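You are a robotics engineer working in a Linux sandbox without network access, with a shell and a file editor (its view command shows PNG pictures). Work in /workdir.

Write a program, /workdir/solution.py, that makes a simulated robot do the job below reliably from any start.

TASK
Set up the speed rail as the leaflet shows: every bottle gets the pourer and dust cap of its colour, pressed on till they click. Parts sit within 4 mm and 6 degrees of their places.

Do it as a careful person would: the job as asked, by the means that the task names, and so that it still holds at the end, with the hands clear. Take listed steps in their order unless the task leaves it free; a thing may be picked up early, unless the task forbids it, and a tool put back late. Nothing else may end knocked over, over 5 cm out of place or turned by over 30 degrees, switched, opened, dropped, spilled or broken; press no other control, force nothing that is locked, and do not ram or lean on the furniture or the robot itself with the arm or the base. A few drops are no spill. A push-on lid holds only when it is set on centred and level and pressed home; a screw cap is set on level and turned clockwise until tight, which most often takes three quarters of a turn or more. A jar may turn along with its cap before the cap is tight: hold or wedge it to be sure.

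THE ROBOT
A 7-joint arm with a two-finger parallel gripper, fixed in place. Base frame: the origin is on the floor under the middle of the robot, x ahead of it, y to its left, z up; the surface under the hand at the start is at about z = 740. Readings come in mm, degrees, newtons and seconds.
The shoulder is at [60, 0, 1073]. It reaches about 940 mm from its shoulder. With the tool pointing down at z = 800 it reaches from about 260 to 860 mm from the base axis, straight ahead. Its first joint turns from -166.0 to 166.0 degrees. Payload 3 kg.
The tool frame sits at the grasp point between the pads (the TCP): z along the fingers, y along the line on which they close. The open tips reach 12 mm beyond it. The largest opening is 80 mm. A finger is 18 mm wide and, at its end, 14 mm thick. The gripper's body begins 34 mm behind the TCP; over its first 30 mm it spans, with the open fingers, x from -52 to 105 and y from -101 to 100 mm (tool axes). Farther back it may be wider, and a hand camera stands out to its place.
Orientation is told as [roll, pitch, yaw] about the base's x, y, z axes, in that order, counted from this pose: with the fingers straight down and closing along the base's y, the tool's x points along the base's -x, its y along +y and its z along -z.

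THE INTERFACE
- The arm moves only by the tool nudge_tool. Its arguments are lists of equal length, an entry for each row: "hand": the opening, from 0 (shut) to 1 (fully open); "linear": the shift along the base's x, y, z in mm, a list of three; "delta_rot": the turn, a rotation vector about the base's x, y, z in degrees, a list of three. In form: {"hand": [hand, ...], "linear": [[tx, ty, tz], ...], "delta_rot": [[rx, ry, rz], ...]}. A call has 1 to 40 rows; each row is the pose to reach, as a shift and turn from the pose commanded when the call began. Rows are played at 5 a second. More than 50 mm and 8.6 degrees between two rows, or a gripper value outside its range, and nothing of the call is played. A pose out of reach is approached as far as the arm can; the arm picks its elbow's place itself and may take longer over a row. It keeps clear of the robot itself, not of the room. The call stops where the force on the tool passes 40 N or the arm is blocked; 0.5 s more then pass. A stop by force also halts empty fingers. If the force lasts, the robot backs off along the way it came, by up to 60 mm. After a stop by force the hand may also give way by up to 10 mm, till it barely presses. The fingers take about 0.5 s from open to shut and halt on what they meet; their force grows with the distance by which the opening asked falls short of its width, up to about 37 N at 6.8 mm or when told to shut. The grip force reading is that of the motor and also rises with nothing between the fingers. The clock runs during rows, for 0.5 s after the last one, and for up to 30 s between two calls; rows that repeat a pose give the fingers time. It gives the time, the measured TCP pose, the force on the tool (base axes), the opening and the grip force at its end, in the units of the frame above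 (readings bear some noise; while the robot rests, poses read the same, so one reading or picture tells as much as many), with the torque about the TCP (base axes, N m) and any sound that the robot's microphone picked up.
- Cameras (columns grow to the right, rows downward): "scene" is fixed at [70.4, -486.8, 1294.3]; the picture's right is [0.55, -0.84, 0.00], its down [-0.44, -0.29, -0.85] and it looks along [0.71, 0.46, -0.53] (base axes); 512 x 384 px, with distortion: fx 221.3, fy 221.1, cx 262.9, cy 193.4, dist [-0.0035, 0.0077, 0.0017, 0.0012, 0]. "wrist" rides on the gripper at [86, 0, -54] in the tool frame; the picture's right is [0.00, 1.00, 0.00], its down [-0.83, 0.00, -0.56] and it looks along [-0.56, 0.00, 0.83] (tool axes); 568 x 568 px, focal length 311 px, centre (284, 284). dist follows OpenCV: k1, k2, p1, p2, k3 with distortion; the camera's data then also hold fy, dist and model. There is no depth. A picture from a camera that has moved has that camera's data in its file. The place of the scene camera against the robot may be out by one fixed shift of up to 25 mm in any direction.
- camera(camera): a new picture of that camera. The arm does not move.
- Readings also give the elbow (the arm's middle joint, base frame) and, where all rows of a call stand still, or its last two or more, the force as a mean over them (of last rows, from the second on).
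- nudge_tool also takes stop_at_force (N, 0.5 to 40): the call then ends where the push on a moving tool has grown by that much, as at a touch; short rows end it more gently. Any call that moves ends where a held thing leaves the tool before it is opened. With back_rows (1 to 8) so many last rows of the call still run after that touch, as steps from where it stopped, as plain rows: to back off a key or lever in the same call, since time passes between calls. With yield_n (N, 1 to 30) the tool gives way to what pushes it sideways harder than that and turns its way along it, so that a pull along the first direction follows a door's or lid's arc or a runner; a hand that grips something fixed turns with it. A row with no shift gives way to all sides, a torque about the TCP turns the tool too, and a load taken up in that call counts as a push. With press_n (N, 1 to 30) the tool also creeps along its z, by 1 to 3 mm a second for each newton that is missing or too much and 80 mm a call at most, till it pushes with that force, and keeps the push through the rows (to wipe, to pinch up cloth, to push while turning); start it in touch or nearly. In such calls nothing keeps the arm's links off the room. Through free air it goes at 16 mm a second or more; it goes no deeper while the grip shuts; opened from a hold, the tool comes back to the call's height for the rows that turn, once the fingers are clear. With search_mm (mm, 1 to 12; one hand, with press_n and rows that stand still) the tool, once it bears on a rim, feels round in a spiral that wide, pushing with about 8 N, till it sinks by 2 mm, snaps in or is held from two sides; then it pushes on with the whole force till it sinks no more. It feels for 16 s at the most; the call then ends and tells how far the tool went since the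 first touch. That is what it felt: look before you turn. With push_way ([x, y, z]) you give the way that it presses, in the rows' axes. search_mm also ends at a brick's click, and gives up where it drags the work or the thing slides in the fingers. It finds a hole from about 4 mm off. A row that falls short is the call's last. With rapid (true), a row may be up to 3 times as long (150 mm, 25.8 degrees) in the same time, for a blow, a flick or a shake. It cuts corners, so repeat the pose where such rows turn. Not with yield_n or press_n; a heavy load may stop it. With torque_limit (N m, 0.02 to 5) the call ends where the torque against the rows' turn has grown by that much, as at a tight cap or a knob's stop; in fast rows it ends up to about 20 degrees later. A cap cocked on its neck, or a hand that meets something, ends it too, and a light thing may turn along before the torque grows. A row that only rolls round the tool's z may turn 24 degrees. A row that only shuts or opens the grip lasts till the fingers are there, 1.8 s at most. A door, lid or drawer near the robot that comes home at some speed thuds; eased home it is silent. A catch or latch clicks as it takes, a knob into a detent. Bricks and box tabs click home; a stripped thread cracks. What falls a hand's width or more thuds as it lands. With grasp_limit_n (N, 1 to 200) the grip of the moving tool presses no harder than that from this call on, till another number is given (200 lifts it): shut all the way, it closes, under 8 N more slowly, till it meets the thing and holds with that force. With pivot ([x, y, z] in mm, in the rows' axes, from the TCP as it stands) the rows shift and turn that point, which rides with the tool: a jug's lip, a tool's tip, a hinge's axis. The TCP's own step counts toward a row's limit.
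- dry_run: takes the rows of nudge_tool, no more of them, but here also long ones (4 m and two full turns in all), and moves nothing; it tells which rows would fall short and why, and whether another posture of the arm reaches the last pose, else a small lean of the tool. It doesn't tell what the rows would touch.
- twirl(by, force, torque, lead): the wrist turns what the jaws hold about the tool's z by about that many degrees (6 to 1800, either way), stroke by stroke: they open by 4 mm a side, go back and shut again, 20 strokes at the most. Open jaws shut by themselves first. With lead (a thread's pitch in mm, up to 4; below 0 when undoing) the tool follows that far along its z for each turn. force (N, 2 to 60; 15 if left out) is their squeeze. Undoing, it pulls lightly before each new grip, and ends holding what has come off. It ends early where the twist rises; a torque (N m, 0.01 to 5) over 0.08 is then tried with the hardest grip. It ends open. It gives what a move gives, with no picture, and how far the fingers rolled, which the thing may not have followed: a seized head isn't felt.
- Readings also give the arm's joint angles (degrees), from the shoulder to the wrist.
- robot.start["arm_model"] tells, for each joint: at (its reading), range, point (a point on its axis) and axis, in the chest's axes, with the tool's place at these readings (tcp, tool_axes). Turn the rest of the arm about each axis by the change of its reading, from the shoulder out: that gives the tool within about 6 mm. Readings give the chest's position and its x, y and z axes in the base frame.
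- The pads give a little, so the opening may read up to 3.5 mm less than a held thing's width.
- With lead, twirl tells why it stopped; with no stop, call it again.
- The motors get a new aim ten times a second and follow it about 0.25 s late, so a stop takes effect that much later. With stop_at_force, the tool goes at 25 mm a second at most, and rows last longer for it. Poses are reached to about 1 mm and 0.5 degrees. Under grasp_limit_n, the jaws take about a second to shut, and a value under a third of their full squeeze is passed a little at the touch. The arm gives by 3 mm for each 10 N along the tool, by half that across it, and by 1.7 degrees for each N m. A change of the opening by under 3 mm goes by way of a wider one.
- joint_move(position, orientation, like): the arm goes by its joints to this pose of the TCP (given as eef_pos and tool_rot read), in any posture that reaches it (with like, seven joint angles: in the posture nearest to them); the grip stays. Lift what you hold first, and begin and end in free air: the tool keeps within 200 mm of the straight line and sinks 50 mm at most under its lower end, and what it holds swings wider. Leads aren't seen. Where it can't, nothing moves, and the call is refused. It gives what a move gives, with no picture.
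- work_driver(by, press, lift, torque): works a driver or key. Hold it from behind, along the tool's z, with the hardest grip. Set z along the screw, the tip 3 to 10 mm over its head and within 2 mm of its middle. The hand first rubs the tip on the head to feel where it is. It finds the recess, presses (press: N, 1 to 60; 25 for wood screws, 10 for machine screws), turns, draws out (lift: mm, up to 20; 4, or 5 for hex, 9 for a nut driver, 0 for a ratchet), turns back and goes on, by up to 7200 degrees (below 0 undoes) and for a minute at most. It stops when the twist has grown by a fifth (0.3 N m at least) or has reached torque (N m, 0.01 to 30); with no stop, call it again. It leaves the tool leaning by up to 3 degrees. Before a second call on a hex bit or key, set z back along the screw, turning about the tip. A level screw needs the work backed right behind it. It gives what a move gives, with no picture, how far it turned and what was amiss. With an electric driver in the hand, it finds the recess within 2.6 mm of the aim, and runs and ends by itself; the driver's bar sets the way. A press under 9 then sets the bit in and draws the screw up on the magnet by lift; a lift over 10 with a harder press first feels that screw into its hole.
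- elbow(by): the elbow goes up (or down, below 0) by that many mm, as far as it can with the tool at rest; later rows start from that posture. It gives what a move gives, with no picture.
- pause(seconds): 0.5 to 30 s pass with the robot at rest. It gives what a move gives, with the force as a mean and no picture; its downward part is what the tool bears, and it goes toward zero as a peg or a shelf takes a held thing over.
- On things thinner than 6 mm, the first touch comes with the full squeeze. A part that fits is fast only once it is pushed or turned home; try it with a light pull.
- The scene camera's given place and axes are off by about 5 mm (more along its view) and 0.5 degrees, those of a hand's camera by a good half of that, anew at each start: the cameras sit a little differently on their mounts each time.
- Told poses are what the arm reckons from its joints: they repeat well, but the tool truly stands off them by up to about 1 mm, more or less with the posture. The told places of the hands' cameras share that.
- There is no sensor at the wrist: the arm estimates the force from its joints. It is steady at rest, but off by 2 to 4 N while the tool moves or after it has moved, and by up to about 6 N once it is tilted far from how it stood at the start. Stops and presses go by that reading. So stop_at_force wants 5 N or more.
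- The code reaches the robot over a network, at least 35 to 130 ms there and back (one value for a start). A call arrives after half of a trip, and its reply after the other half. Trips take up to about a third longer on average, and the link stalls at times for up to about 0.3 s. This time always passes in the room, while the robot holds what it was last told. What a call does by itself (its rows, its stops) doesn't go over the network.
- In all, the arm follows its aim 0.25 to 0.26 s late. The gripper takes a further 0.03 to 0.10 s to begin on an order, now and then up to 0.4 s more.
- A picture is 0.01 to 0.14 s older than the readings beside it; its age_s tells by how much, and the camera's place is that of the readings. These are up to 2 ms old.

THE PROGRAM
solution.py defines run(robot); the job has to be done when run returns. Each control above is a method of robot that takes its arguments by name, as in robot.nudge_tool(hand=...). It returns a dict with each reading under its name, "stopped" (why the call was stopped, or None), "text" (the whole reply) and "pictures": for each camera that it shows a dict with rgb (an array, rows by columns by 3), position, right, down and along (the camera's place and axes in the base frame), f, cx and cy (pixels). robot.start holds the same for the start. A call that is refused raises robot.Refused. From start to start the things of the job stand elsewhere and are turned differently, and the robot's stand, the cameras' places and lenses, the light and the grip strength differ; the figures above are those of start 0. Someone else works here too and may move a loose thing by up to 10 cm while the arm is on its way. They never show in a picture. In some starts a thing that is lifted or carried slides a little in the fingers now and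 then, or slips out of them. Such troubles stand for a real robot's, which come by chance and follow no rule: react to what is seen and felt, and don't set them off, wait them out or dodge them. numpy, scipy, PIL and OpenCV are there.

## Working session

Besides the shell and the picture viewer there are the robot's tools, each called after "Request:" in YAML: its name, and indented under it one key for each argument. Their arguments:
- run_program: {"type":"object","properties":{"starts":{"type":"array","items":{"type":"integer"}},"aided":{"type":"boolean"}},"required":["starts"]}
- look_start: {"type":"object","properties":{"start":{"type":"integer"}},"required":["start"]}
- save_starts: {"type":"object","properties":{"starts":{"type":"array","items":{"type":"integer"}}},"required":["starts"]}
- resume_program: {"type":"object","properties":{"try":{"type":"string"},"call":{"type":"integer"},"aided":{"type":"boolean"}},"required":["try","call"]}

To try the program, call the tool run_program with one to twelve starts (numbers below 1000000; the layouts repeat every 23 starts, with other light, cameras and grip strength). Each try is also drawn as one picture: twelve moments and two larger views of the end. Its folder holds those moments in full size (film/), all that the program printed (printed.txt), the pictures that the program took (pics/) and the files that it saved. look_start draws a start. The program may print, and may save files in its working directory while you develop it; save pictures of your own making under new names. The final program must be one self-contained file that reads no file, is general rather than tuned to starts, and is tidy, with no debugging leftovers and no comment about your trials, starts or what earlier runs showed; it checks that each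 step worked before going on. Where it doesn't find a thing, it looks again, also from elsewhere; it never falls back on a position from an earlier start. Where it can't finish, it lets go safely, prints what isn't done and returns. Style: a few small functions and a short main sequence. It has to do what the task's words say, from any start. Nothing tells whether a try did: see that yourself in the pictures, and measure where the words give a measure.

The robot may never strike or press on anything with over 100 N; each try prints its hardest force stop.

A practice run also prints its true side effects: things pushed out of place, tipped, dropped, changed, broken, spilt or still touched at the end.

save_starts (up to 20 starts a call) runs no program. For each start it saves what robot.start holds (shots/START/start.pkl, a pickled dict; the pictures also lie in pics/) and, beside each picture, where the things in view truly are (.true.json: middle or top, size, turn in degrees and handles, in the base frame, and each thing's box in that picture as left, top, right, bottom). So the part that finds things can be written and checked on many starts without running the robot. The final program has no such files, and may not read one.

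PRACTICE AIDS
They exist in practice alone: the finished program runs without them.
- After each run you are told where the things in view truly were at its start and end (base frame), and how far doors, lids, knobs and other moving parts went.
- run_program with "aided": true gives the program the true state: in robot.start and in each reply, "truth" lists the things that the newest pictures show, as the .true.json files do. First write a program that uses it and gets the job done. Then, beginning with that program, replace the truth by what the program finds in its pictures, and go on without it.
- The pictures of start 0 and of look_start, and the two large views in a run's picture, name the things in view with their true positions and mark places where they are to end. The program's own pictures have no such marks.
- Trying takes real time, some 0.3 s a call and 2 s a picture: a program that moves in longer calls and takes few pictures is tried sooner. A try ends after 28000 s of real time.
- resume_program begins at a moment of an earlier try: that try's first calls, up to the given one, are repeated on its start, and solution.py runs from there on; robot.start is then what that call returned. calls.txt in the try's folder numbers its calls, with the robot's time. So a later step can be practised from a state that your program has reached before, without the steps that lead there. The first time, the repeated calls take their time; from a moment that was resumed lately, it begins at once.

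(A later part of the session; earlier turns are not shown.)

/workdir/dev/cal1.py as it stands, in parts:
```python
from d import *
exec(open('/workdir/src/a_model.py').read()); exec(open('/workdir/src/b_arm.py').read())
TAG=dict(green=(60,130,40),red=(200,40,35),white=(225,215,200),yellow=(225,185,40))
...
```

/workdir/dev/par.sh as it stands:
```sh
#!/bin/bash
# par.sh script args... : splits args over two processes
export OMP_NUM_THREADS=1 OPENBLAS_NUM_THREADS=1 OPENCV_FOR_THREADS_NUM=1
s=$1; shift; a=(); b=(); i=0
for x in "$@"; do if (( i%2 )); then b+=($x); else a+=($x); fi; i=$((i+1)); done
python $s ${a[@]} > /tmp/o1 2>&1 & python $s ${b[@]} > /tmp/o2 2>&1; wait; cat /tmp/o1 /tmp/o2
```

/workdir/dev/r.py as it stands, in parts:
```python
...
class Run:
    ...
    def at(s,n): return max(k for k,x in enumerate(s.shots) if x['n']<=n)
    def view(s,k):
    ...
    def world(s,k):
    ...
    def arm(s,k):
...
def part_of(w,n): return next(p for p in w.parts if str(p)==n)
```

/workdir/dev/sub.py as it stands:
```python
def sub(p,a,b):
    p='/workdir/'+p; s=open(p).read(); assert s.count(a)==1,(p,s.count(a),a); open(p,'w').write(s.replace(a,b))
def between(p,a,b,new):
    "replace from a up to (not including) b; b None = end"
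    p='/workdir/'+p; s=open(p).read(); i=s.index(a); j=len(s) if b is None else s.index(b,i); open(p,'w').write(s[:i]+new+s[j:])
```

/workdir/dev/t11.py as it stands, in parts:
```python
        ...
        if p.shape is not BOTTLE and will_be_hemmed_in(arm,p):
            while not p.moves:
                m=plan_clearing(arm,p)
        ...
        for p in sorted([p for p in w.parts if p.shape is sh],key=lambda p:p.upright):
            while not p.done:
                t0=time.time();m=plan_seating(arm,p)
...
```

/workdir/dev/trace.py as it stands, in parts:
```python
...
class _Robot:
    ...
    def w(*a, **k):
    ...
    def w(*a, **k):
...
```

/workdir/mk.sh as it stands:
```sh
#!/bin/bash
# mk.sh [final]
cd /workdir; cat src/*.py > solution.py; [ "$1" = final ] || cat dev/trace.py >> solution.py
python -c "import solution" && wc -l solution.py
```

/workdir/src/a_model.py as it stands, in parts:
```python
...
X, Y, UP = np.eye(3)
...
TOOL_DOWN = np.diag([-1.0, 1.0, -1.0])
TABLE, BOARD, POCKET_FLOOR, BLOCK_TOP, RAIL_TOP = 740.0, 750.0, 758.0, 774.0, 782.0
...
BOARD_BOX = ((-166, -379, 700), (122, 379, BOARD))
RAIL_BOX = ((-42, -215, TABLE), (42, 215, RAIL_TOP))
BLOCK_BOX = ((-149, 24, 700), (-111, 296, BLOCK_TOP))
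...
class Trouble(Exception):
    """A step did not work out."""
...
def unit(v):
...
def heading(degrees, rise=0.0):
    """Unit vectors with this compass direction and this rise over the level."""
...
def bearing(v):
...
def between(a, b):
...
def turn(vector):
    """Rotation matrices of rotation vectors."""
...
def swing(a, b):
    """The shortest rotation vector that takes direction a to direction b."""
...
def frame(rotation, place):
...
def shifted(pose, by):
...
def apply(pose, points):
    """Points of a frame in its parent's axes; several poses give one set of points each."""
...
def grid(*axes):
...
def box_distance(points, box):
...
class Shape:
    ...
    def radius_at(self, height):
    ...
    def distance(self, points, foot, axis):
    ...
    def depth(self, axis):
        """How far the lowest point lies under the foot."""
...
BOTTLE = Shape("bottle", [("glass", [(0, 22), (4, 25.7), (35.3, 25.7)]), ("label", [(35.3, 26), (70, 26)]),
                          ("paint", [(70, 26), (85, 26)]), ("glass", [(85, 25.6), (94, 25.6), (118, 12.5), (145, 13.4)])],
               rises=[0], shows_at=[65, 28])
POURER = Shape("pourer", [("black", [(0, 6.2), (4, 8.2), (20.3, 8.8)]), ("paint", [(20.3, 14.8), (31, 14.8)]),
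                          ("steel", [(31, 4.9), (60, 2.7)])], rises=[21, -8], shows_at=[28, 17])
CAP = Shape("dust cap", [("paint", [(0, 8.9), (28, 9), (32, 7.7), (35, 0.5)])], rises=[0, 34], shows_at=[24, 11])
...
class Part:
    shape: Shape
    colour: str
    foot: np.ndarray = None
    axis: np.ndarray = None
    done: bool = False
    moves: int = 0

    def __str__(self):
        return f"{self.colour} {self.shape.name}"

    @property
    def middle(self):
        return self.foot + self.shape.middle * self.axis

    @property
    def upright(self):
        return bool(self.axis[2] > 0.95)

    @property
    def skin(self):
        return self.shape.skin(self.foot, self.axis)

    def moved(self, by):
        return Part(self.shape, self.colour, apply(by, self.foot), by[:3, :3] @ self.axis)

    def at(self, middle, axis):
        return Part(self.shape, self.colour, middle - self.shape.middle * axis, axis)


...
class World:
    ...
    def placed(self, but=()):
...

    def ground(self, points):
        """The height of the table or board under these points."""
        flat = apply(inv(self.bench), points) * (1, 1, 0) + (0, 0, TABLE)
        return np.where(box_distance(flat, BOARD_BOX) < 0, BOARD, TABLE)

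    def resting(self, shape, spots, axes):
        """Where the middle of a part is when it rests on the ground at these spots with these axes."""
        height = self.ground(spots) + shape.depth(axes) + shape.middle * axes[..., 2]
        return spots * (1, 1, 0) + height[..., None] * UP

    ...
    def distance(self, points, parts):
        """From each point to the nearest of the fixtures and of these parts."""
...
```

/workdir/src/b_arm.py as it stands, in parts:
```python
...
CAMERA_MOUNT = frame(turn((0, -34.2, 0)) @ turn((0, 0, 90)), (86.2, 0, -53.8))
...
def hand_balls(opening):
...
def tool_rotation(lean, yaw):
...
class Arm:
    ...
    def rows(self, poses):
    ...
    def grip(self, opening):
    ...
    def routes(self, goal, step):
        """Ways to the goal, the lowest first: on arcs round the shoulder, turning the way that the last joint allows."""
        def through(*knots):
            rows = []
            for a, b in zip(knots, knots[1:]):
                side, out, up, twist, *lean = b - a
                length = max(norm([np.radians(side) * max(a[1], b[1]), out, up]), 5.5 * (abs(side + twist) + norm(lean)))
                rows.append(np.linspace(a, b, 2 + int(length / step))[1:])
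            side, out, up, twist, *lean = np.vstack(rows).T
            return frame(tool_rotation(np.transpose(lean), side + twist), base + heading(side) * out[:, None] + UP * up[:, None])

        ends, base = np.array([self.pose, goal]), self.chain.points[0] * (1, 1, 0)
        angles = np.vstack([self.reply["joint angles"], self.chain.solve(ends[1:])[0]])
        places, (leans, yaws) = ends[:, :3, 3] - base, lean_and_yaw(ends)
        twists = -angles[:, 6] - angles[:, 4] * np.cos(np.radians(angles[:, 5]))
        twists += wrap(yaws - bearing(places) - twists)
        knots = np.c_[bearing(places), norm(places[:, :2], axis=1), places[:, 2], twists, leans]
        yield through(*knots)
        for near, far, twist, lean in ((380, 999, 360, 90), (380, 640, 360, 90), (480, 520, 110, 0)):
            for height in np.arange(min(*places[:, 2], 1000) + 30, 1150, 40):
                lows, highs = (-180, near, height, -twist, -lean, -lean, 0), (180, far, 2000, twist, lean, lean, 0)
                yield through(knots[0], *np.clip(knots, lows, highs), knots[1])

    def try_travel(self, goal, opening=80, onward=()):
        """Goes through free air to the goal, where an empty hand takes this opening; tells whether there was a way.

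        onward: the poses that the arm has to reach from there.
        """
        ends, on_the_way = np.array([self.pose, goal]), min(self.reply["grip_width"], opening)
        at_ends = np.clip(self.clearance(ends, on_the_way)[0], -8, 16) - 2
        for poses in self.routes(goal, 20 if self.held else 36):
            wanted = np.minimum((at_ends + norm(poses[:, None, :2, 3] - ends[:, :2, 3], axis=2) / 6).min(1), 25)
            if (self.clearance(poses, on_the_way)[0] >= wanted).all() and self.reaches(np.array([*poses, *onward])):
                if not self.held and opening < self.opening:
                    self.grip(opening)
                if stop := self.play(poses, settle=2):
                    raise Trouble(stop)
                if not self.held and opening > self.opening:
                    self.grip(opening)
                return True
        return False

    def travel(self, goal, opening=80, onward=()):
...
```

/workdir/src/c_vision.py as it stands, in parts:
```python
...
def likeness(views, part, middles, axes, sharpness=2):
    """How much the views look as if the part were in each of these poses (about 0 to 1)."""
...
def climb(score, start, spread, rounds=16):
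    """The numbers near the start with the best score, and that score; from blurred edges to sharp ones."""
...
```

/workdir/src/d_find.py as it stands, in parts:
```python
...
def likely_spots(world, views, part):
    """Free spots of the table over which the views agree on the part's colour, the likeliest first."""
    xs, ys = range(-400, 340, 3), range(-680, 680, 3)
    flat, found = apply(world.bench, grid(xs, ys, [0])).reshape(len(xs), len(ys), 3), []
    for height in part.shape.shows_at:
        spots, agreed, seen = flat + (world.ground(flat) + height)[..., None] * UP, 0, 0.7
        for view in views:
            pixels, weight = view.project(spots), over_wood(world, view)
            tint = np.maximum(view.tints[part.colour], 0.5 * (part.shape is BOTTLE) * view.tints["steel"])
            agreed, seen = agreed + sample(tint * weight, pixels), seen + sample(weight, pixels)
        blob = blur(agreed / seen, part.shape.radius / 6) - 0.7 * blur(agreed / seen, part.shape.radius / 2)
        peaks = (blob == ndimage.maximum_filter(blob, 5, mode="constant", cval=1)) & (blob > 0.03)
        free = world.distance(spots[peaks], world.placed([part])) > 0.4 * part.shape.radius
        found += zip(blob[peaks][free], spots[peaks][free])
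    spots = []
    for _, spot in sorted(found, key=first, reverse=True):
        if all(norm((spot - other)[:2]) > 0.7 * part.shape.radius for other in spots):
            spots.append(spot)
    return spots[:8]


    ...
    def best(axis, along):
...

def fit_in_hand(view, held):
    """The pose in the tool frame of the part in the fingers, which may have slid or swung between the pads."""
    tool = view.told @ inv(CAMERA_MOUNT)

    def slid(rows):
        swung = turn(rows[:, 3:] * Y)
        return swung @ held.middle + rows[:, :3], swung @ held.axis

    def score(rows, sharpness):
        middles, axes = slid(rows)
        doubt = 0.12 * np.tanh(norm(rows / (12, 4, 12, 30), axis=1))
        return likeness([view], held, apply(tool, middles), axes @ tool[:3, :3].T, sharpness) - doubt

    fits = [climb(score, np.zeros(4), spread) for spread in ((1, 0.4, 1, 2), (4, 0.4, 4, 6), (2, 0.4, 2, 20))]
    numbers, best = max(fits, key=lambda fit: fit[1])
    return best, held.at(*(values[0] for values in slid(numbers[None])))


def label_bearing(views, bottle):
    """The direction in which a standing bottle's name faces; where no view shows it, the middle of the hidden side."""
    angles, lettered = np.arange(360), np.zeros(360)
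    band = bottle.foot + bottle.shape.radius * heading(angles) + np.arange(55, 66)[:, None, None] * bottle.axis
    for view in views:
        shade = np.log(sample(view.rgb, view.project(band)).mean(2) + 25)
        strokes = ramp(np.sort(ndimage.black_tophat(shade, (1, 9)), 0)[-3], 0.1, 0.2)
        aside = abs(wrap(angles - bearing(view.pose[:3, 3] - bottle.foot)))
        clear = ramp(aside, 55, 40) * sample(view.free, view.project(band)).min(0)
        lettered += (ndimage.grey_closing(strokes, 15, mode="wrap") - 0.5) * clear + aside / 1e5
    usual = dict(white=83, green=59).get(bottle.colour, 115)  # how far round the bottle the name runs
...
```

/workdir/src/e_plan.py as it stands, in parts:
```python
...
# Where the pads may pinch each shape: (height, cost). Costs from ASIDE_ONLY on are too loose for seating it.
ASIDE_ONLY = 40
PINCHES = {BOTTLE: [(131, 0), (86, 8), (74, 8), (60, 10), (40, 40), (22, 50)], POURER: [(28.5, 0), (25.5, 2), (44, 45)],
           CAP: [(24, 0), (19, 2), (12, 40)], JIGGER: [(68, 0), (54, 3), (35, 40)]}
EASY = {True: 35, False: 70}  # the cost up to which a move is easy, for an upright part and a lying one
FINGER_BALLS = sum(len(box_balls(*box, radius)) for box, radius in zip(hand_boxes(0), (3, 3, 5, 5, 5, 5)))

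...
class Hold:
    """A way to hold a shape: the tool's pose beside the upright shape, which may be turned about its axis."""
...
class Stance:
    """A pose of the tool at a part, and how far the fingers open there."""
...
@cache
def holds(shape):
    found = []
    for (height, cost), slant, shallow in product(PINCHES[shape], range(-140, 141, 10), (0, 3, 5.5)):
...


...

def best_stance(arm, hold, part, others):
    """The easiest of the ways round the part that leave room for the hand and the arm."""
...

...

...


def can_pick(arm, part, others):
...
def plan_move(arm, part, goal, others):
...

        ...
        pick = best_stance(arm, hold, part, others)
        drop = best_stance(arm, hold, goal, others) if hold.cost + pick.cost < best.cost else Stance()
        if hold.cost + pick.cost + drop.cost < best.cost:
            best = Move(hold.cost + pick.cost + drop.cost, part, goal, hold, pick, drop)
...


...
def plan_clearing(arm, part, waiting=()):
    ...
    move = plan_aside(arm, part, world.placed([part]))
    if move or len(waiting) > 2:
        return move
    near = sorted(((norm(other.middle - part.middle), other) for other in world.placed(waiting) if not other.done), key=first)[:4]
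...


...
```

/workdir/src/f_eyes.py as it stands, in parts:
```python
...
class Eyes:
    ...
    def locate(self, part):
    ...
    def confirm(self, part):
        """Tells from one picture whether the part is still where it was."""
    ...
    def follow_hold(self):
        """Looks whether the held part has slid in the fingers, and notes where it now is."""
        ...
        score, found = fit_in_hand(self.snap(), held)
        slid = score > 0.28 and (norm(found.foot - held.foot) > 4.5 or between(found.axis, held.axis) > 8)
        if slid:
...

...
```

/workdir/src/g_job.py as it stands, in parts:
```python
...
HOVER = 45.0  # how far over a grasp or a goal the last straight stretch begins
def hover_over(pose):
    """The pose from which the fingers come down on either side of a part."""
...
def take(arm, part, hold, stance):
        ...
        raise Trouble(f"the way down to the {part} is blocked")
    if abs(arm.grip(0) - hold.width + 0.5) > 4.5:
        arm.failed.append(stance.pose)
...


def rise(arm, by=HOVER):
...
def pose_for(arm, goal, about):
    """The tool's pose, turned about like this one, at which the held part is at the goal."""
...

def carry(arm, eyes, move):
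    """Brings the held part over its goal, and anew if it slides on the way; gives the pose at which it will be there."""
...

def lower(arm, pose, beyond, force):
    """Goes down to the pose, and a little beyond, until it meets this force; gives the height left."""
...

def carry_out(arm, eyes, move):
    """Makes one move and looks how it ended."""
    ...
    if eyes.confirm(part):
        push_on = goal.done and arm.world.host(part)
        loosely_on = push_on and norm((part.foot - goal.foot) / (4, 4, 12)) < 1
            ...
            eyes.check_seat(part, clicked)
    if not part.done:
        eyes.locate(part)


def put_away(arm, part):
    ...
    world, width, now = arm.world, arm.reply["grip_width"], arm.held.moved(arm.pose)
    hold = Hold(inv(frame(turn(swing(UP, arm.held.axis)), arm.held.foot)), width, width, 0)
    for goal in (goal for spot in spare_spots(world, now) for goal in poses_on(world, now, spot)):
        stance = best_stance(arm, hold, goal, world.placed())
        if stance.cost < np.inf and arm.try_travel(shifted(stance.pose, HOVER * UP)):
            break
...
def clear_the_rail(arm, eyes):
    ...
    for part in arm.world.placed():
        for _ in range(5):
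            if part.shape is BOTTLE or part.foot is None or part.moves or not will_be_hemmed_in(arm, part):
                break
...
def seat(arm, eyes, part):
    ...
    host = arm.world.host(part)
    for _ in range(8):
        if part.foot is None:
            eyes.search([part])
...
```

```bash
cd /workdir; pkill -f t11.py; tail -4 /tmp/o1 | cut -c1-160; grep -A12 "^2$" /tmp/o2 | cut -c1-160; for s in 2 4 5; do echo "== $s"; dev/lg.py 013_start$s 215 2000 '^\d+ (?!(carry_out|EXC|plan_seating|search))|SEAT h131|SEAT h2. sl-?0 ' 110 | uniq -f1 | head -24; done; python dev/mv.py 013_start{1,2,3,4,5,6} | cut -c4-170
```

```text
   moves 21 26s
17
   stage green pourer [138. 239.] -> [-305.  140.] h28 sl-10 off0.0 cost 0+18+7 lean 10 op 16 2s
   seat green bottle [149. 333.] -> [-320.  -20.] h131 sl-20 off0.0 cost 0+9+14 lean 20 op 16 56s
2
   stage red dust cap [-168. -258.] L178 -> [-304. -453.] L-158 h24 sl90 off5.5 cost 8+9+7 lean 3 op 16 12s
   seat black bottle [ 116. -393.] L-87 -> [-234. -120.] L-125 h60 sl100 off0.0 cost 10+14+12 lean 11 op 16 8s
   seat black bottle [-234. -120.] L-125 -> SEAT h74 sl70 off0.0 cost 8+20+39 lean 20 op 16 1s
== 2
230 carry_out black pourer -> [-275. -360. 740.] tilt 0.0 h28 sl-0 off0.0 cost 0+5+2 lean 0 op 46
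255 carry_out red pourer -> [-320. 320. 740.] tilt 0.0 h28 sl20 off0.0 cost 0+13+6 lean 20 op 46
281 carry_out red dust cap -> [-303.7 -453.5 749.] tilt 90.0 h24 sl90 off5.5 cost 8+10+8 lean 2 op 34
305 carry_out black bottle -> [-233.8 -120.3 766.] tilt 90.0 h60 sl100 off0.0 cost 10+14+12 lean 10 op 68
329 carry_out black bottle -> SEAT h74 sl70 off0.0 cost 8+20+39 lean 21 op 68
376 carry_out steel jigger -> [-260. -200. 740.] tilt 0.0 h68 sl-0 off0.0 cost 0+0+7 lean 0 op 56
400 carry_out yellow dust cap -> [-245. -80. 740.] tilt 0.0 h24 sl-0 off0.0 cost 0+4+7 lean 0 op 34
424 carry_out green dust cap -> [-320. 140. 740.] tilt 0.0 h24 sl-0 off0.0 cost 0+1+6 lean 0 op 34
449 carry_out black dust cap -> [-305. 20. 740.] tilt 0.0 h24 sl-10 off0.0 cost 0+5+8 lean 10 op 34
473 carry_out steel jigger -> [-275. 460. 740.] tilt 0.0 h68 sl-0 off0.0 cost 0+7+0 lean 0 op 56
498 carry_out white dust cap -> [-245. -240. 740.] tilt 0.0 h24 sl-0 off0.0 cost 0+3+5 lean 0 op 34
522 carry_out white dust cap -> [-320. -160. 740.] tilt 0.0 h24 sl-10 off0.0 cost 0+6+8 lean 9 op 34
546 carry_out black pourer -> [-260. -240. 740.] tilt 0.0 h28 sl-0 off0.0 cost 0+2+5 lean 0 op 46
796 carry_out green pourer -> SEAT h28 sl10 off0.0 cost 0+16+4 lean 10 op 46
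821 carry_out red dust cap -> SEAT h24 sl70 off5.5 cost 8+19+39 lean 19 op 34
846 carry_out black dust cap -> SEAT h24 sl-10 off0.0 cost 0+8+3 lean 10 op 34
904 EXC carry Trouble('the green dust cap slipped from the fingers')
906 search ['green dust cap']
961 carry_out steel jigger -> SEAT h68 sl-0 off0.0 cost 0+0+9 lean 0 op 56

== 4
235 carry_out yellow dust cap -> [-320. -120. 740.] tilt 0.0 h24 sl40 off0.0 cost 0+38+18 lean 40 op 34
747 search ['yellow dust cap']
1059 carry_out steel jigger -> SEAT h68 sl-0 off0.0 cost 0+0+10 lean 0 op 56

== 5
236 carry_out yellow pourer -> [-320. 260. 740.] tilt 0.0 h44 sl-20 off0.0 cost 45+49+9 lean 20 op 26
261 carry_out red pourer -> [-305. -400. 740.] tilt 0.0 h28 sl-20 off0.0 cost 0+15+9 lean 20 op 46
286 carry_out red dust cap -> [-262.6 -247.6 749.] tilt 90.0 h24 sl-70 off5.5 cost 8+18+20 lean 12 op 34
311 carry_out green dust cap -> [-245. -40. 740.] tilt 0.0 h24 sl-0 off0.0 cost 0+1+6 lean 0 op 34
335 carry_out black bottle -> SEAT h74 sl70 off0.0 cost 8+23+48 lean 20 op 68
380 carry_out green bottle -> [-363.3 498.2 766.] tilt 90.0 h22 sl120 off3.0 cost 54+38+23 lean 30 op 68
409 carry_out green bottle -> SEAT h74 sl60 off0.0 cost 8+27+29 lean 30 op 68
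755 carry_out red dust cap -> SEAT h24 sl-60 off5.5 cost 8+23+27 lean 29 op 34
766 EXC carry Trouble('the red dust cap slipped from the fingers')
768 search ['red dust cap']
802 carry_out red dust cap -> SEAT h24 sl-70 off5.5 cost 8+24+34 lean 17 op 34
862 EXC carry Trouble('the yellow dust cap slipped from the fingers')
864 search ['yellow dust cap']
886 carry_out green dust cap -> [-275. 200. 740.] tilt 0.0 h24 sl-0 off0.0 cost 0+6+2 lean 0 op 34
910 carry_out steel jigger -> [-260. -340. 740.] tilt 0.0 h68 sl-0 off0.0 cost 0+0+3 lean 0 op 56
934 plan_seating = NO PLAN yellow dust cap
979 carry_out white dust cap -> SEAT h24 sl-10 off0.0 cost 0+9+4 lean 9 op 34
1003 carry_out steel jigger -> SEAT h68 sl-0 off0.0 cost 0+3+1 lean 0 op 56

_start1 white dust cap n 262 - 266 confirm white dust cap [773.0, -179.0, 768.0] -> [752.0, -270.0, 768.0] tilt 0 hand [ 773. -180.  822.]
_start1 white bottle n 371 - 380 search  [381.0, -257.0, 765.0] -> [388.0, -298.0, 765.0] tilt 91 hand [ 440. -373.  912.]
_start4 yellow dust cap n 733 - 737 confirm yellow dust cap [339.0, -341.0, 758.0] -> [255.0, -360.0, 758.0] tilt 0 hand [ 339. -341.  812.]
```

```bash
cd /workdir; dev/lg.py 013_start4 735 960 'joint_move' 130 | uniq -f1| head -12;  dev/lg.py 013_start5 405 470 joint_move 150; dev/lg.py 013_start5 857 886 joint_move 150;  dev/lg.py 013_start1 366 378 joint_move 150
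```

```text
737 confirm = False 0.00 [1.3 4.1 0.]
747 measure = yellow dust cap False 0.01 [-320.8 -120.7 740.2] tilt 0.6 ERR [84. 18.9 -0.3] tt 0 yaw 73.0
747 search ['yellow dust cap']
759 find_parts = ['yellow dust cap']
805 DRY row 5: the arm is stretched; short by 6.0 mm and 7.0 degrees; another [-32. 50. -10. 60. -10. 60. -118.]
813 find_parts = ['yellow dust cap']
856 DRY row 8: the arm is stretched; short by 9.0 mm and 6.0 degrees; another [-25. 49. -5. 53. 5. 78. 79.]
873 find_parts = ['yellow dust cap']
873 search ['yellow dust cap']
919 DRY row 5: the arm is stretched; short by 6.0 mm and 6.0 degrees; another [-32. 51. -10. 60. -9. 60. -118.]
927 find_parts = ['yellow dust cap']

409 measure = green bottle True 0.68 [-363. 500.2 766.1] tilt 90.4 ERR [1.6 0.7 -0.5] tt 90 yaw 37.0
409 carry_out green bottle -> SEAT h74 sl60 off0.0 cost 8+27+29 lean 30 op 68
413 confirm = False 0.43 [-5.6 7.7 0.]
423 measure = green bottle True 0.69 [-363. 500.2 766.1] tilt 90.4 ERR [1.5 0.7 -0.5] tt 90 yaw 37.0
423 carry_out green bottle -> SEAT h74 sl60 off0.0 cost 8+27+29 lean 30 op 68
427 confirm = False 0.42 [-5.1 8. 0.]
437 measure = green bottle True 0.68 [-362.9 500.1 766.1] tilt 90.4 ERR [1.6 0.5 -0.5] tt 90 yaw 37.0
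437 carry_out green bottle -> SEAT h74 sl60 off0.0 cost 8+27+29 lean 30 op 68
441 confirm = False 0.41 [-4.4 6.8 0.]
451 measure = green bottle True 0.68 [-362.9 500.1 766.1] tilt 90.4 ERR [1.5 0.5 -0.5] tt 90 yaw 37.0
451 carry_out green bottle -> SEAT h74 sl60 off0.0 cost 8+27+29 lean 30 op 68
455 confirm = False 0.43 [-5.3 8. 0.]
465 measure = green bottle True 0.67 [-362.9 500.2 766.1] tilt 90.4 ERR [1.6 0.6 -0.5] tt 90 yaw 37.0
465 carry_out green bottle -> SEAT h74 sl60 off0.0 cost 8+27+29 lean 30 op 68
469 confirm = False 0.42 [-4.7 7.3 0.]

858 take = w 17.8 of 18.0 F 22.2 q [-3 25 1 136 -2 18 0]
860 fit_in_hand = 0.78 shift [0.8 0.3 1.] swing 6.3 | prior 0.0 ERR [1.6 0.5 -0.5] tt 0 yaw 93.0 | fit 6.3 ERR [2.7 0.8 -1.6] tt 0 yaw 93.0
862 > nudge_tool {} STOP row 16: the held thing left the tool; the commanded pose is now the measured one thud F [1.5, -1.3, 0.7] w 0.0 at [598.0, 39.
862 EXC carry Trouble('the yellow dust cap slipped from the fingers')
864 > pause {'seconds': 3} None F [0.1, -0.8, -0.8] w 0.0 at [597.7, 38.4, 1058.0]
864 search ['yellow dust cap']
886 measure = yellow dust cap True 0.79 [-113.7 -123.8 757.7] tilt 88.3 ERR [2. 0.2 -0.8] tt 90 yaw 117.0
886 carry_out green dust cap -> [-275. 200. 740.] tilt 0.0 h24 sl-0 off0.0 cost 0+6+2 lean 0 op 34

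367 check_seat = black bottle True 0.66 [4.4 175.2 758.] tilt 0.0 ERR [0.8 -0.9 0.5] tt 0 yaw -89.0
367 label_bearing = 181
367 carry_out white bottle -> SEAT h74 sl70 off0.0 cost 8+20+40 lean 21 op 68
371 confirm = True 0.51 [-0.4 -0. 0.]
373 take = w 51.1 of 52.0 F 25.2 q [-56 22 21 146 92 9 -132]
374 > nudge_tool {} STOP row 6: the held thing left the tool; the commanded pose is now the measured one None F [0.8, 2.8, -0.8] w 0.0 at [377.7, -258
374 EXC carry Trouble('the white bottle slipped from the fingers')
376 > pause {'seconds': 3} None F [1.7, 1.5, -1.4] w 0.0 at [377.6, -257.9, 857.8]
376 search ['white bottle']
```

```bash
cd /workdir; cat > dev/t_map.py <<'EOF'
# where can a fallen small part be picked up? rows: u ; value: share of poses with a stance
import sys; sys.path.insert(0,'/workdir/dev')
from r import *
for nm in sys.argv[1:]:
    R=Run('013_start1');arm=R.arm(-1);w=arm.world;p=part_of(w,dict(cap='white dust cap',pourer='white pourer')[nm]);part_of(w,'steel jigger').foot=None
    if nm=='pourer':
        for q in w.parts:
            if q.shape is CAP:q.foot=None
    p.done=False;others=w.placed([p]);rng=np.random.default_rng(1);out=[];t0=time.time()
    for u0,u1 in ((-200,-166),(-166,-140),(-140,-115),(-115,-90),(-90,-70),(-70,-50),(-40,40),(50,80),(80,110),(110,140)):
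        ok=[]
        while len(ok)<14:
            ax=heading(rng.uniform(0,360),p.shape.rises[0]);sp=apply(w.bench,(rng.uniform(u0,u1),rng.uniform(-200,230),0))
            q=p.at(w.resting(p.shape,sp,ax),ax)
            if u0==-40 and q.foot[2]<780:q.foot[2]+=32
            if w.distance(q.skin,others).min()<-1: continue
            ok.append(can_pick(arm,q,others))
        out.append('%d..%d: %.0f%%'%(u0,u1,100*np.mean(ok)))
    print(nm,' | '.join(out),'%.0fs'%(time.time()-t0))
EOF
cd dev; ./par.sh t_map.py cap pourer
```

```text
cap -200..-166: 57% | -166..-140: 71% | -140..-115: 64% | -115..-90: 64% | -90..-70: 57% | -70..-50: 29% | -40..40: 64% | 50..80: 0% | 80..110: 14% | 110..140: 0% 66s
pourer -200..-166: 100% | -166..-140: 93% | -140..-115: 93% | -115..-90: 93% | -90..-70: 64% | -70..-50: 29% | -40..40: 64% | 50..80: 29% | 80..110: 21% | 110..140: 29% 43s
```

```bash
cd /workdir && python - <<'EOF'
import sys; sys.path.insert(0,'dev')
from sub import *
between('src/e_plan.py','@cache\ndef holds','def best_stance','''def pinches(shape):
    """Holds with the pads on either side of the axis, the fingers at each slant to it."""
    for (height, cost), slant, shallow in product(PINCHES[shape], range(-140, 141, 10), (0, 3, 5.5)):
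        rotation, across = turn(slant * Y) @ TOOL_DOWN, abs(np.sin(np.radians(slant)))
        pose = frame(rotation, height * UP - 3 * rotation[:, 2] + shallow * np.sign(slant) * X)
        x, _, z = apply(pose, grid(range(-9, 10), [0], range(-6, 13))).T
        width = 2 * np.sqrt(np.max(shape.radius_at(z) ** 2 - x ** 2))
        balls = hand_balls(round(width))
        balls = balls[balls[:, 3] > 3]
        room = min((shape.distance(apply(pose, balls[:, :3]), -drop * UP, UP) - balls[:, 3]).min() for drop in (0, 10))
        if room > 2.5 and (across > 0.4 or not shallow):
            yield Hold(pose, width, 2 * shape.radius_at(np.arange(z.min(), shape.length)).max(), cost + 1.5 * shallow)


def scoops(shape):
    """Rough holds, askew or end to end, that get a small lying part out of a corner."""
    axis = heading(0, shape.rises[0])
    lying = Part(shape, "", shape.depth(axis) * UP - 0.45 * shape.length * axis * (1, 1, 0), axis)
    for yaw, pitch, aside, tips in product(range(0, 360, 20), range(-45, 46, 15), (0, -5, 5), (3, 6)):
        rotation = tool_rotation(pitch * Y, yaw)
        ends = lying.skin @ rotation[:, 1]
        pads = (ends.max() + ends.min()) / 2 * rotation[:, 1] + aside * heading(yaw) + (tips + 9 * abs(rotation[2]).sum()) * UP
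        pose = inv(lying.pose) @ frame(rotation, pads - 3 * rotation[:, 2])
        yield Hold(pose, 10, np.ptp(ends), 70 + 2 * abs(aside) + tips + 20 * abs(rotation[0, 1]))


@cache
def holds(shape):
    return [*pinches(shape), *(scoops(shape) if shape in (POURER, CAP) else ())]


def lever(poses, part):
    """How far to the side of the fingers a bottle's weight hangs."""
    return norm((poses[..., :3, 3] - part.foot - 56 * part.axis)[..., :2], axis=-1) * (part.shape is BOTTLE)


def all_round(hold, part):
    """The tool's poses for this hold all round the part, and what each costs by the tool's lean and the load's lever."""
    poses = part.pose @ (ALL_ROUND if hold.cost < SCOOP else ALL_ROUND[:not part.upright]) @ hold.pose
    lean, skew, load = between(poses[:, :3, 2], -UP), abs(poses[:, 2, 1]), lever(poses, part)
    usable = (lean < 76) & (skew < 0.45)
    return poses[usable], (lean / 6 + lean ** 2 / 250 + 40 * skew + load / 3 + 40 * (load > FIRM_LEVER))[usable]


''')
sub('src/e_plan.py','70 + 2 * abs','SCOOP + 2 * abs')
sub('src/e_plan.py','ASIDE_ONLY = 40\n','ASIDE_ONLY, SCOOP = 40, 70\n')
sub('src/e_plan.py','FINGER_BALLS = ','FIRM_LEVER = 40  # with its weight farther to the side, a bottle swings between the pads\nALL_ROUND = frame(turn(np.arange(0, 360, 7.5)[:, None] * UP), np.zeros(3))\nFINGER_BALLS = ')
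sub('src/e_plan.py','''        drop = best_stance(arm, hold, goal, others) if hold.cost + pick.cost < best.cost else Stance()
''','''        if hold.cost + pick.cost >= best.cost or (goal.done and lever(pick.pose, part) > FIRM_LEVER):
            continue
        drop = best_stance(arm, hold, goal, others)
''')
sub('src/a_model.py','''    @property
    def skin(self):
        return self.shape.skin''','''    @property
    def pose(self):
        return frame(turn(bearing(self.axis) * UP) @ turn(between(self.axis, UP) * Y), self.foot)

    @property
    def skin(self):
        return self.shape.skin''')
between('src/a_model.py','    def ground','    def resting','''    def ground(self, points):
        """The height of the table, board, block or rail under these points."""
        flat, boxes = apply(inv(self.bench), points) * (1, 1, 0) + (0, 0, TABLE), (RAIL_BOX, BLOCK_BOX, BOARD_BOX)
        return np.select([box_distance(flat, box) <= 0 for box in boxes], [high[2] for _, high in boxes], TABLE)

''')
sub('src/e_plan.py','''    if move or len(waiting) > 2:
''','''    if move or len(waiting) > 2 or not can_pick(arm, part, [other for other in world.placed([part]) if other.done]):
''')
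sub('src/d_find.py','range(-400, 340, 3), range(-680, 680, 3)','range(-440, 370, 3), range(-720, 720, 3)')
EOF
cd dev; ./par.sh t_map.py cap pourer
```

```text
cap -200..-166: 100% | -166..-140: 100% | -140..-115: 100% | -115..-90: 100% | -90..-70: 100% | -70..-50: 93% | -40..40: 93% | 50..80: 0% | 80..110: 7% | 110..140: 7% 146s
pourer -200..-166: 100% | -166..-140: 100% | -140..-115: 100% | -115..-90: 100% | -90..-70: 100% | -70..-50: 100% | -40..40: 79% | 50..80: 36% | 80..110: 29% | 110..140: 21% 92s
```

```bash
cd /workdir && python - <<'EOF'
import sys; sys.path.insert(0,'dev')
from sub import *
sub('src/b_arm.py','''"""Ways to the goal, the lowest first: on''','''"""Ways to the goal, the direct one first: on''')
sub('src/b_arm.py','''(380, 640, 360, 90), (480, 520, 110, 0)):''','''(380, 640, 360, 90), (380, 420, 360, 90), (480, 520, 110, 0)):''')
sub('src/b_arm.py','''np.arange(min(*places[:, 2], 1000) + 30, 1150, 40)''','''np.arange(min(*places[:, 2], 1000) + 10, 1150, 35)''')
sub('src/b_arm.py','''    def try_travel(''','''    def effort(self, poses):
        """The length of a way; with a load, stretches count more where it would fall far or behind the rail's front."""
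        if not self.held:
            return len(poses)
        x, _, z = apply(inv(self.world.bench), poses[:, :3, 3]).T
        return np.sum(1 + (z - TABLE - self.held.shape.length) / 100 + 3 * (x > -110))

    def try_travel(''')
sub('src/b_arm.py','''in self.routes(goal, 20 if self.held else 36):''','''in sorted(self.routes(goal, 22 if self.held else 36), key=self.effort):''')
between('src/g_job.py','def carry(','def lower','''def stance_for(arm, goal):
    """The easiest stance in which the held part is at the goal, for the hold as it now is."""
    width = arm.reply["grip_width"]
    return best_stance(arm, Hold(inv(arm.held.pose), width, width, 0), goal, arm.world.placed())


def carry(arm, eyes, move):
    """Brings the held part over its goal, and anew if it slides on the way; gives the pose at which it will be there."""
    rise(arm, HOVER + 110 * (lever(arm.pose, arm.held.moved(arm.pose)) > FIRM_LEVER))
    slid = eyes.follow_hold()
    for _ in range(3):
        stance = stance_for(arm, move.goal) if slid else move.drop
        if stance.cost == np.inf:
            break
        pose = pose_for(arm, move.goal, stance.pose)
        arm.travel(shifted(pose, HOVER * UP), onward=[pose])
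        if not (slid := eyes.follow_hold()):
            return pose
    raise Trouble(f"the {move.part} has slid too far in the fingers")


''')
sub('src/g_job.py','''    hold = Hold(inv(frame(turn(swing(UP, arm.held.axis)), arm.held.foot)), width, width, 0)
''','')
sub('src/g_job.py','''        stance = best_stance(arm, hold, goal, world.placed())
        if stance.cost < np.inf and arm.try_travel(shifted(stance.pose, HOVER * UP)):''','''        stance = stance_for(arm, goal)
        if stance.cost < np.inf and arm.try_travel(shifted(stance.pose, HOVER * UP), onward=[stance.pose]):''')
sub('src/g_job.py','''    if abs(arm.grip(0) - hold.width + 0.5) > 4.5:''','''    if not max(hold.width - 5, 3) < arm.grip(0) < hold.widest + 4:''')
between('src/g_job.py','def carry_out','        push_on =','''def approach(arm, eyes, move):
    """Goes over the part; tells whether it is still where the move expects it."""
    part, expected = move.part, move.part.foot
    for looked_again in (False, True):
        arm.travel(hover_over(move.pick.pose), move.pick.opening, [move.pick.pose])
        if eyes.confirm(part, 12 if looked_again else 4):
            return True
        eyes.locate(part)
        if part.foot is None or norm(part.foot - expected) > 3:
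            return False
    arm.failed.append(move.pick.pose)
    return False


def carry_out(arm, eyes, move):
    """Makes one move and looks how it ended."""
    part, goal = move.part, move.goal
    if approach(arm, eyes, move):
''')
sub('src/g_job.py','''    if not part.done:
        eyes.locate(part)
''','''        if not part.done:
            eyes.locate(part)
''')
sub('dev/t11.py','while not p.done:','for _ in range(8):\n                if p.done: break')
sub('dev/t11.py','while not p.moves:','for _ in range(5):\n                if p.moves: break')
EOF
./mk.sh; cd dev; (./par.sh t11.py 17 2 16 5 18 8 19 13 21 22 > /tmp/plan.txt 2>&1 &) ; cd ..; dev/lg.py 013_start6 740 775 'joint_move' 150;  python dev/t_hand.py 013_start{1,2,3,5,6} | awk '$7>2.9 || $8>3 || NF<8'
```

```text
1510 solution.py
740 lower = -41.0 F [-1.0, 0.0, 1.7]
743 > pause {'seconds': 3} None F [0.0, 0.1, -1.2] w 28.6 at [409.9, 254.5, 812.3]
753 measure = white dust cap True 0.77 [-241. -39.2 740.9] tilt 0.9 ERR [0.4 0.1 0.4] tt 0 yaw -174.0
753 carry_out white dust cap -> SEAT h24 sl-0 off0.0 cost 0+3+1 lean 1 op 34
757 confirm = True 0.80 [-0.2 -0.2 0.]
759 take = w 16.6 of 18.0 F 39.1 q [88 32 -42 142 60 25 -38]
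761 fit_in_hand = 0.78 shift [3.2 -0.1 -1.6] swing 5.1 | prior 0.9 ERR [0.4 0.1 0.4] tt 0 yaw -174.0 | fit 5.9 ERR [-0.9 -0.8 1.9] tt 0 yaw -174.0
764 fit_in_hand = 0.59 shift [1.8 -0.1 -1.] swing -2.5 | prior 0.0 ERR [1. 0.4 0.5] tt 1 yaw -167.0 | fit 2.5 ERR [-1. -1.2 1.5] tt 1 yaw -167.0
765 > nudge_tool {'stop_at_force': 14} STOP row 16: force snap F [0.0, 0.5, 1.4] w 16.6 at [532.5, 476.5, 941.4]
765 lower = 0.4 F [0.0, 0.5, 1.4]

start1 749 yellow pourer 0.66 prior 5.2 0 fit 1.5 1 [-1.1  -0.33  6.12]
start1 752 yellow pourer 0.70 prior 5.2 0 fit 1.4 1 [-1.1  -0.34  6.14]
start1 884 black dust cap 0.70 prior 2.5 2 fit 4.0 3 [-4.97 -0.24  0.37]
start1 888 black dust cap 0.83 prior 3.4 2 fit 3.9 3 [-4.7  -0.16  0.2 ]
start1 933 white dust cap 0.83 prior 1.4 1 fit 2.2 5 [ 3.54 -0.19 -1.21]
start2 289 red dust cap 0.80 prior 0.4 1 fit 3.3 2 [-1.98  0.51  1.13]
start2 506 white dust cap 0.80 prior 0.6 0 fit 4.2 5 [ 4.73  0.31 -2.8 ]
start2 509 white dust cap 0.73 prior 0.8 0 fit 0.8 5 [ 2.77  0.28 -0.62]
start2 530 white dust cap 0.43 prior 1.0 1 fit 2.3 4 [ 1.45  0.16 -1.33]
start2 829 red dust cap 0.75 prior 2.6 2 fit 1.9 1 [-1.18  0.3  -2.43]
start3 295 red dust cap 0.76 prior 2.0 7 fit 1.4 1 [-0.82  0.07 -1.42]
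start3 298 red dust cap 0.65 prior 2.0 7 fit 1.5 2 [-0.66 -0.08 -1.46]
start3 653 white pourer 0.34 prior 3.0 0 fit 3.2 0 [ 0.38 -0.12 -0.61]
start3 771 red dust cap 0.84 prior 2.2 1 fit 2.0 15 [-3.36 -0.12  2.02]
start3 775 red dust cap 0.88 prior 1.4 1 fit 2.2 4 [-1.76 -0.05  0.8 ]
start5 347 black bottle 0.50 prior 3.0 1 fit 2.1 0 [-2.31  0.57 -3.65]
start5 388 green bottle 0.49 prior 3.0 0 fit 1.5 1 [-0.46 -0.76 -2.43]
start5 396 green bottle 0.50 prior 3.5 3 fit 1.6 2 [-0.64  0.38 -0.44]
start5 811 red dust cap 0.82 prior 2.9 3 fit 2.4 5 [-3.15 -0.08  2.02]
start5 815 red dust cap 0.73 prior 1.2 4 fit 2.9 3 [-2.91  0.1   1.98]
start5 836 black dust cap 0.79 prior 3.1 0 fit 3.1 1 [-0.17 -0.28  0.5 ]
start5 839 black dust cap 0.79 prior 2.1 0 fit 3.0 1 [-0.64 -0.15  1.16]
start5 860 yellow dust cap 0.78 prior 1.7 0 fit 3.2 6 [0.77 0.25 0.96]
start5 894 green dust cap 0.77 prior 3.1 0 fit 2.8 2 [ 1.04  0.03 -0.22]
start5 897 green dust cap 0.83 prior 2.0 0 fit 3.6 2 [-1.68 -0.17  1.77]
start5 918 steel jigger 0.57 prior 3.2 0 fit 2.0 0 [ 1.32 -0.14 -0.45]
start6 231 green dust cap 0.75 prior 0.6 0 fit 1.0 4 [ 1.36  0.03 -1.48]
start6 731 white dust cap 0.73 prior 1.2 2 fit 6.0 3 [ 3.56 -0.19 -3.63]
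start6 761 white dust cap 0.78 prior 0.6 1 fit 2.2 6 [ 3.23 -0.09 -1.55]
start6 785 red dust cap 0.77 prior 1.1 1 fit 1.3 4 [ 0.57  0.15 -1.07]
213 [1.37 0.42 1.75 1.4 ]
```

```bash
cd /workdir && python - <<'EOF'
import sys; sys.path.insert(0,'dev')
from sub import *
between('src/d_find.py','def fit_in_hand','def label_bearing','''def fit_in_hand(view, held):
    """The likeness and the pose in the tool frame of the held part, which may have slid down or swung between the pads."""
    tool = view.told @ inv(CAMERA_MOUNT)
    down = unit(-tool[2, :3] * (1, 0, 1))
    usual = np.array([8, 1, 1, 30 if held.shape is BOTTLE else 3])  # down, across, toward a pad, swing

    def slid(rows):
        swung = turn(rows[:, 3:] * Y)
        return swung @ held.middle + rows[:, :3] @ [down, np.cross(Y, down), Y], swung @ held.axis

    def score(rows, sharpness):
        middles, axes = slid(rows)
        doubt = 0.25 * np.tanh(np.square(rows / usual).sum(1) / 10)
        return likeness([view], held, apply(tool, middles), axes @ tool[:3, :3].T, sharpness) - doubt

    fits = [climb(score, np.zeros(4), usual * share) for share in (0.2, (0.6, 0.5, 0.5, 0.1), (0.2, 0.5, 0.5, 0.8))]
    numbers, best = max(fits, key=lambda fit: fit[1])
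    return best, held.at(*(values[0] for values in slid(numbers[None])))


''')
sub('src/f_eyes.py','> 4.5 or between(found.axis, held.axis) > 8)','> 3.5 or between(found.axis, held.axis) > 6)')
EOF
./mk.sh; python dev/t_hand.py 009_start1 013_start{1,2,3,5,6} | awk '$7>3.5 || $10>3.2 || $11>3 || NF<8'
```

```text
1512 solution.py
start1 321 black bottle 0.54 prior 49.3 40 fit 7.5 2 [-91.73   0.05  28.53]
start1 412 white bottle 0.37 prior 1.2 1 fit 2.5 4 [-0.63 -0.3  -7.19]
start1 437 white bottle 0.37 prior 1.7 1 fit 5.0 4 [ 0.84  0.29 -8.38]
start1 440 white bottle 0.37 prior 1.7 0 fit 3.5 0 [-0.84  0.32 -7.87]
start1 701 white pourer 0.61 prior 1.2 2 fit 5.1 1 [ 3.71  0.09 -1.85]
start1 749 yellow pourer 0.70 prior 5.2 0 fit 1.2 0 [-0.57 -0.28  5.83]
start1 752 yellow pourer 0.73 prior 5.2 0 fit 1.4 1 [-1.06 -0.35  6.12]
start1 888 black dust cap 0.85 prior 3.4 2 fit 5.0 2 [-5.71 -0.2   0.69]
start1 933 white dust cap 0.76 prior 1.4 1 fit 1.9 5 [ 3.29 -0.17 -1.  ]
start2 337 black bottle 0.51 prior 0.5 1 fit 0.8 5 [-2.16  0.5  -5.69]
start2 509 white dust cap 0.68 prior 0.8 0 fit 0.7 4 [ 2.25  0.28 -0.48]
start2 829 red dust cap 0.74 prior 2.6 2 fit 1.8 1 [-1.03  0.28 -2.38]
start3 295 red dust cap 0.70 prior 2.0 7 fit 1.7 2 [-0.53  0.08 -1.39]
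start3 298 red dust cap 0.60 prior 2.0 7 fit 1.7 2 [-0.49 -0.07 -1.39]
start3 775 red dust cap 0.86 prior 1.4 1 fit 2.1 4 [-1.64 -0.06  0.66]
start3 899 steel jigger 0.19 prior 1.4 0 fit 3.8 1 [-0.66 -0.02 -2.54]
start3 909 steel jigger 0.61 prior 1.7 0 fit 4.4 0 [ 2.6  -0.19 -0.98]
start5 347 black bottle 0.46 prior 3.0 1 fit 6.0 1 [ 1.86 -0.34 -4.85]
start5 388 green bottle 0.50 prior 3.0 0 fit 4.8 6 [-1.64 -0.76  4.21]
start5 811 red dust cap 0.75 prior 2.9 3 fit 2.1 4 [-2.66 -0.2   1.58]
start5 815 red dust cap 0.68 prior 1.2 4 fit 1.8 3 [-1.98  0.11  1.08]
start5 836 black dust cap 0.80 prior 3.1 0 fit 3.3 0 [ 0.02 -0.29  0.49]
start5 839 black dust cap 0.80 prior 2.1 0 fit 2.9 1 [-0.58 -0.16  1.09]
start5 894 green dust cap 0.77 prior 3.1 0 fit 2.8 2 [ 1.05  0.04 -0.23]
start5 897 green dust cap 0.82 prior 2.0 0 fit 3.4 2 [-1.52 -0.18  1.63]
start6 256 black bottle 0.41 prior 1.4 0 fit 3.7 1 [-3.54 -0.19 -3.69]
223 [1.59 0.6  1.62 1.  ]
```

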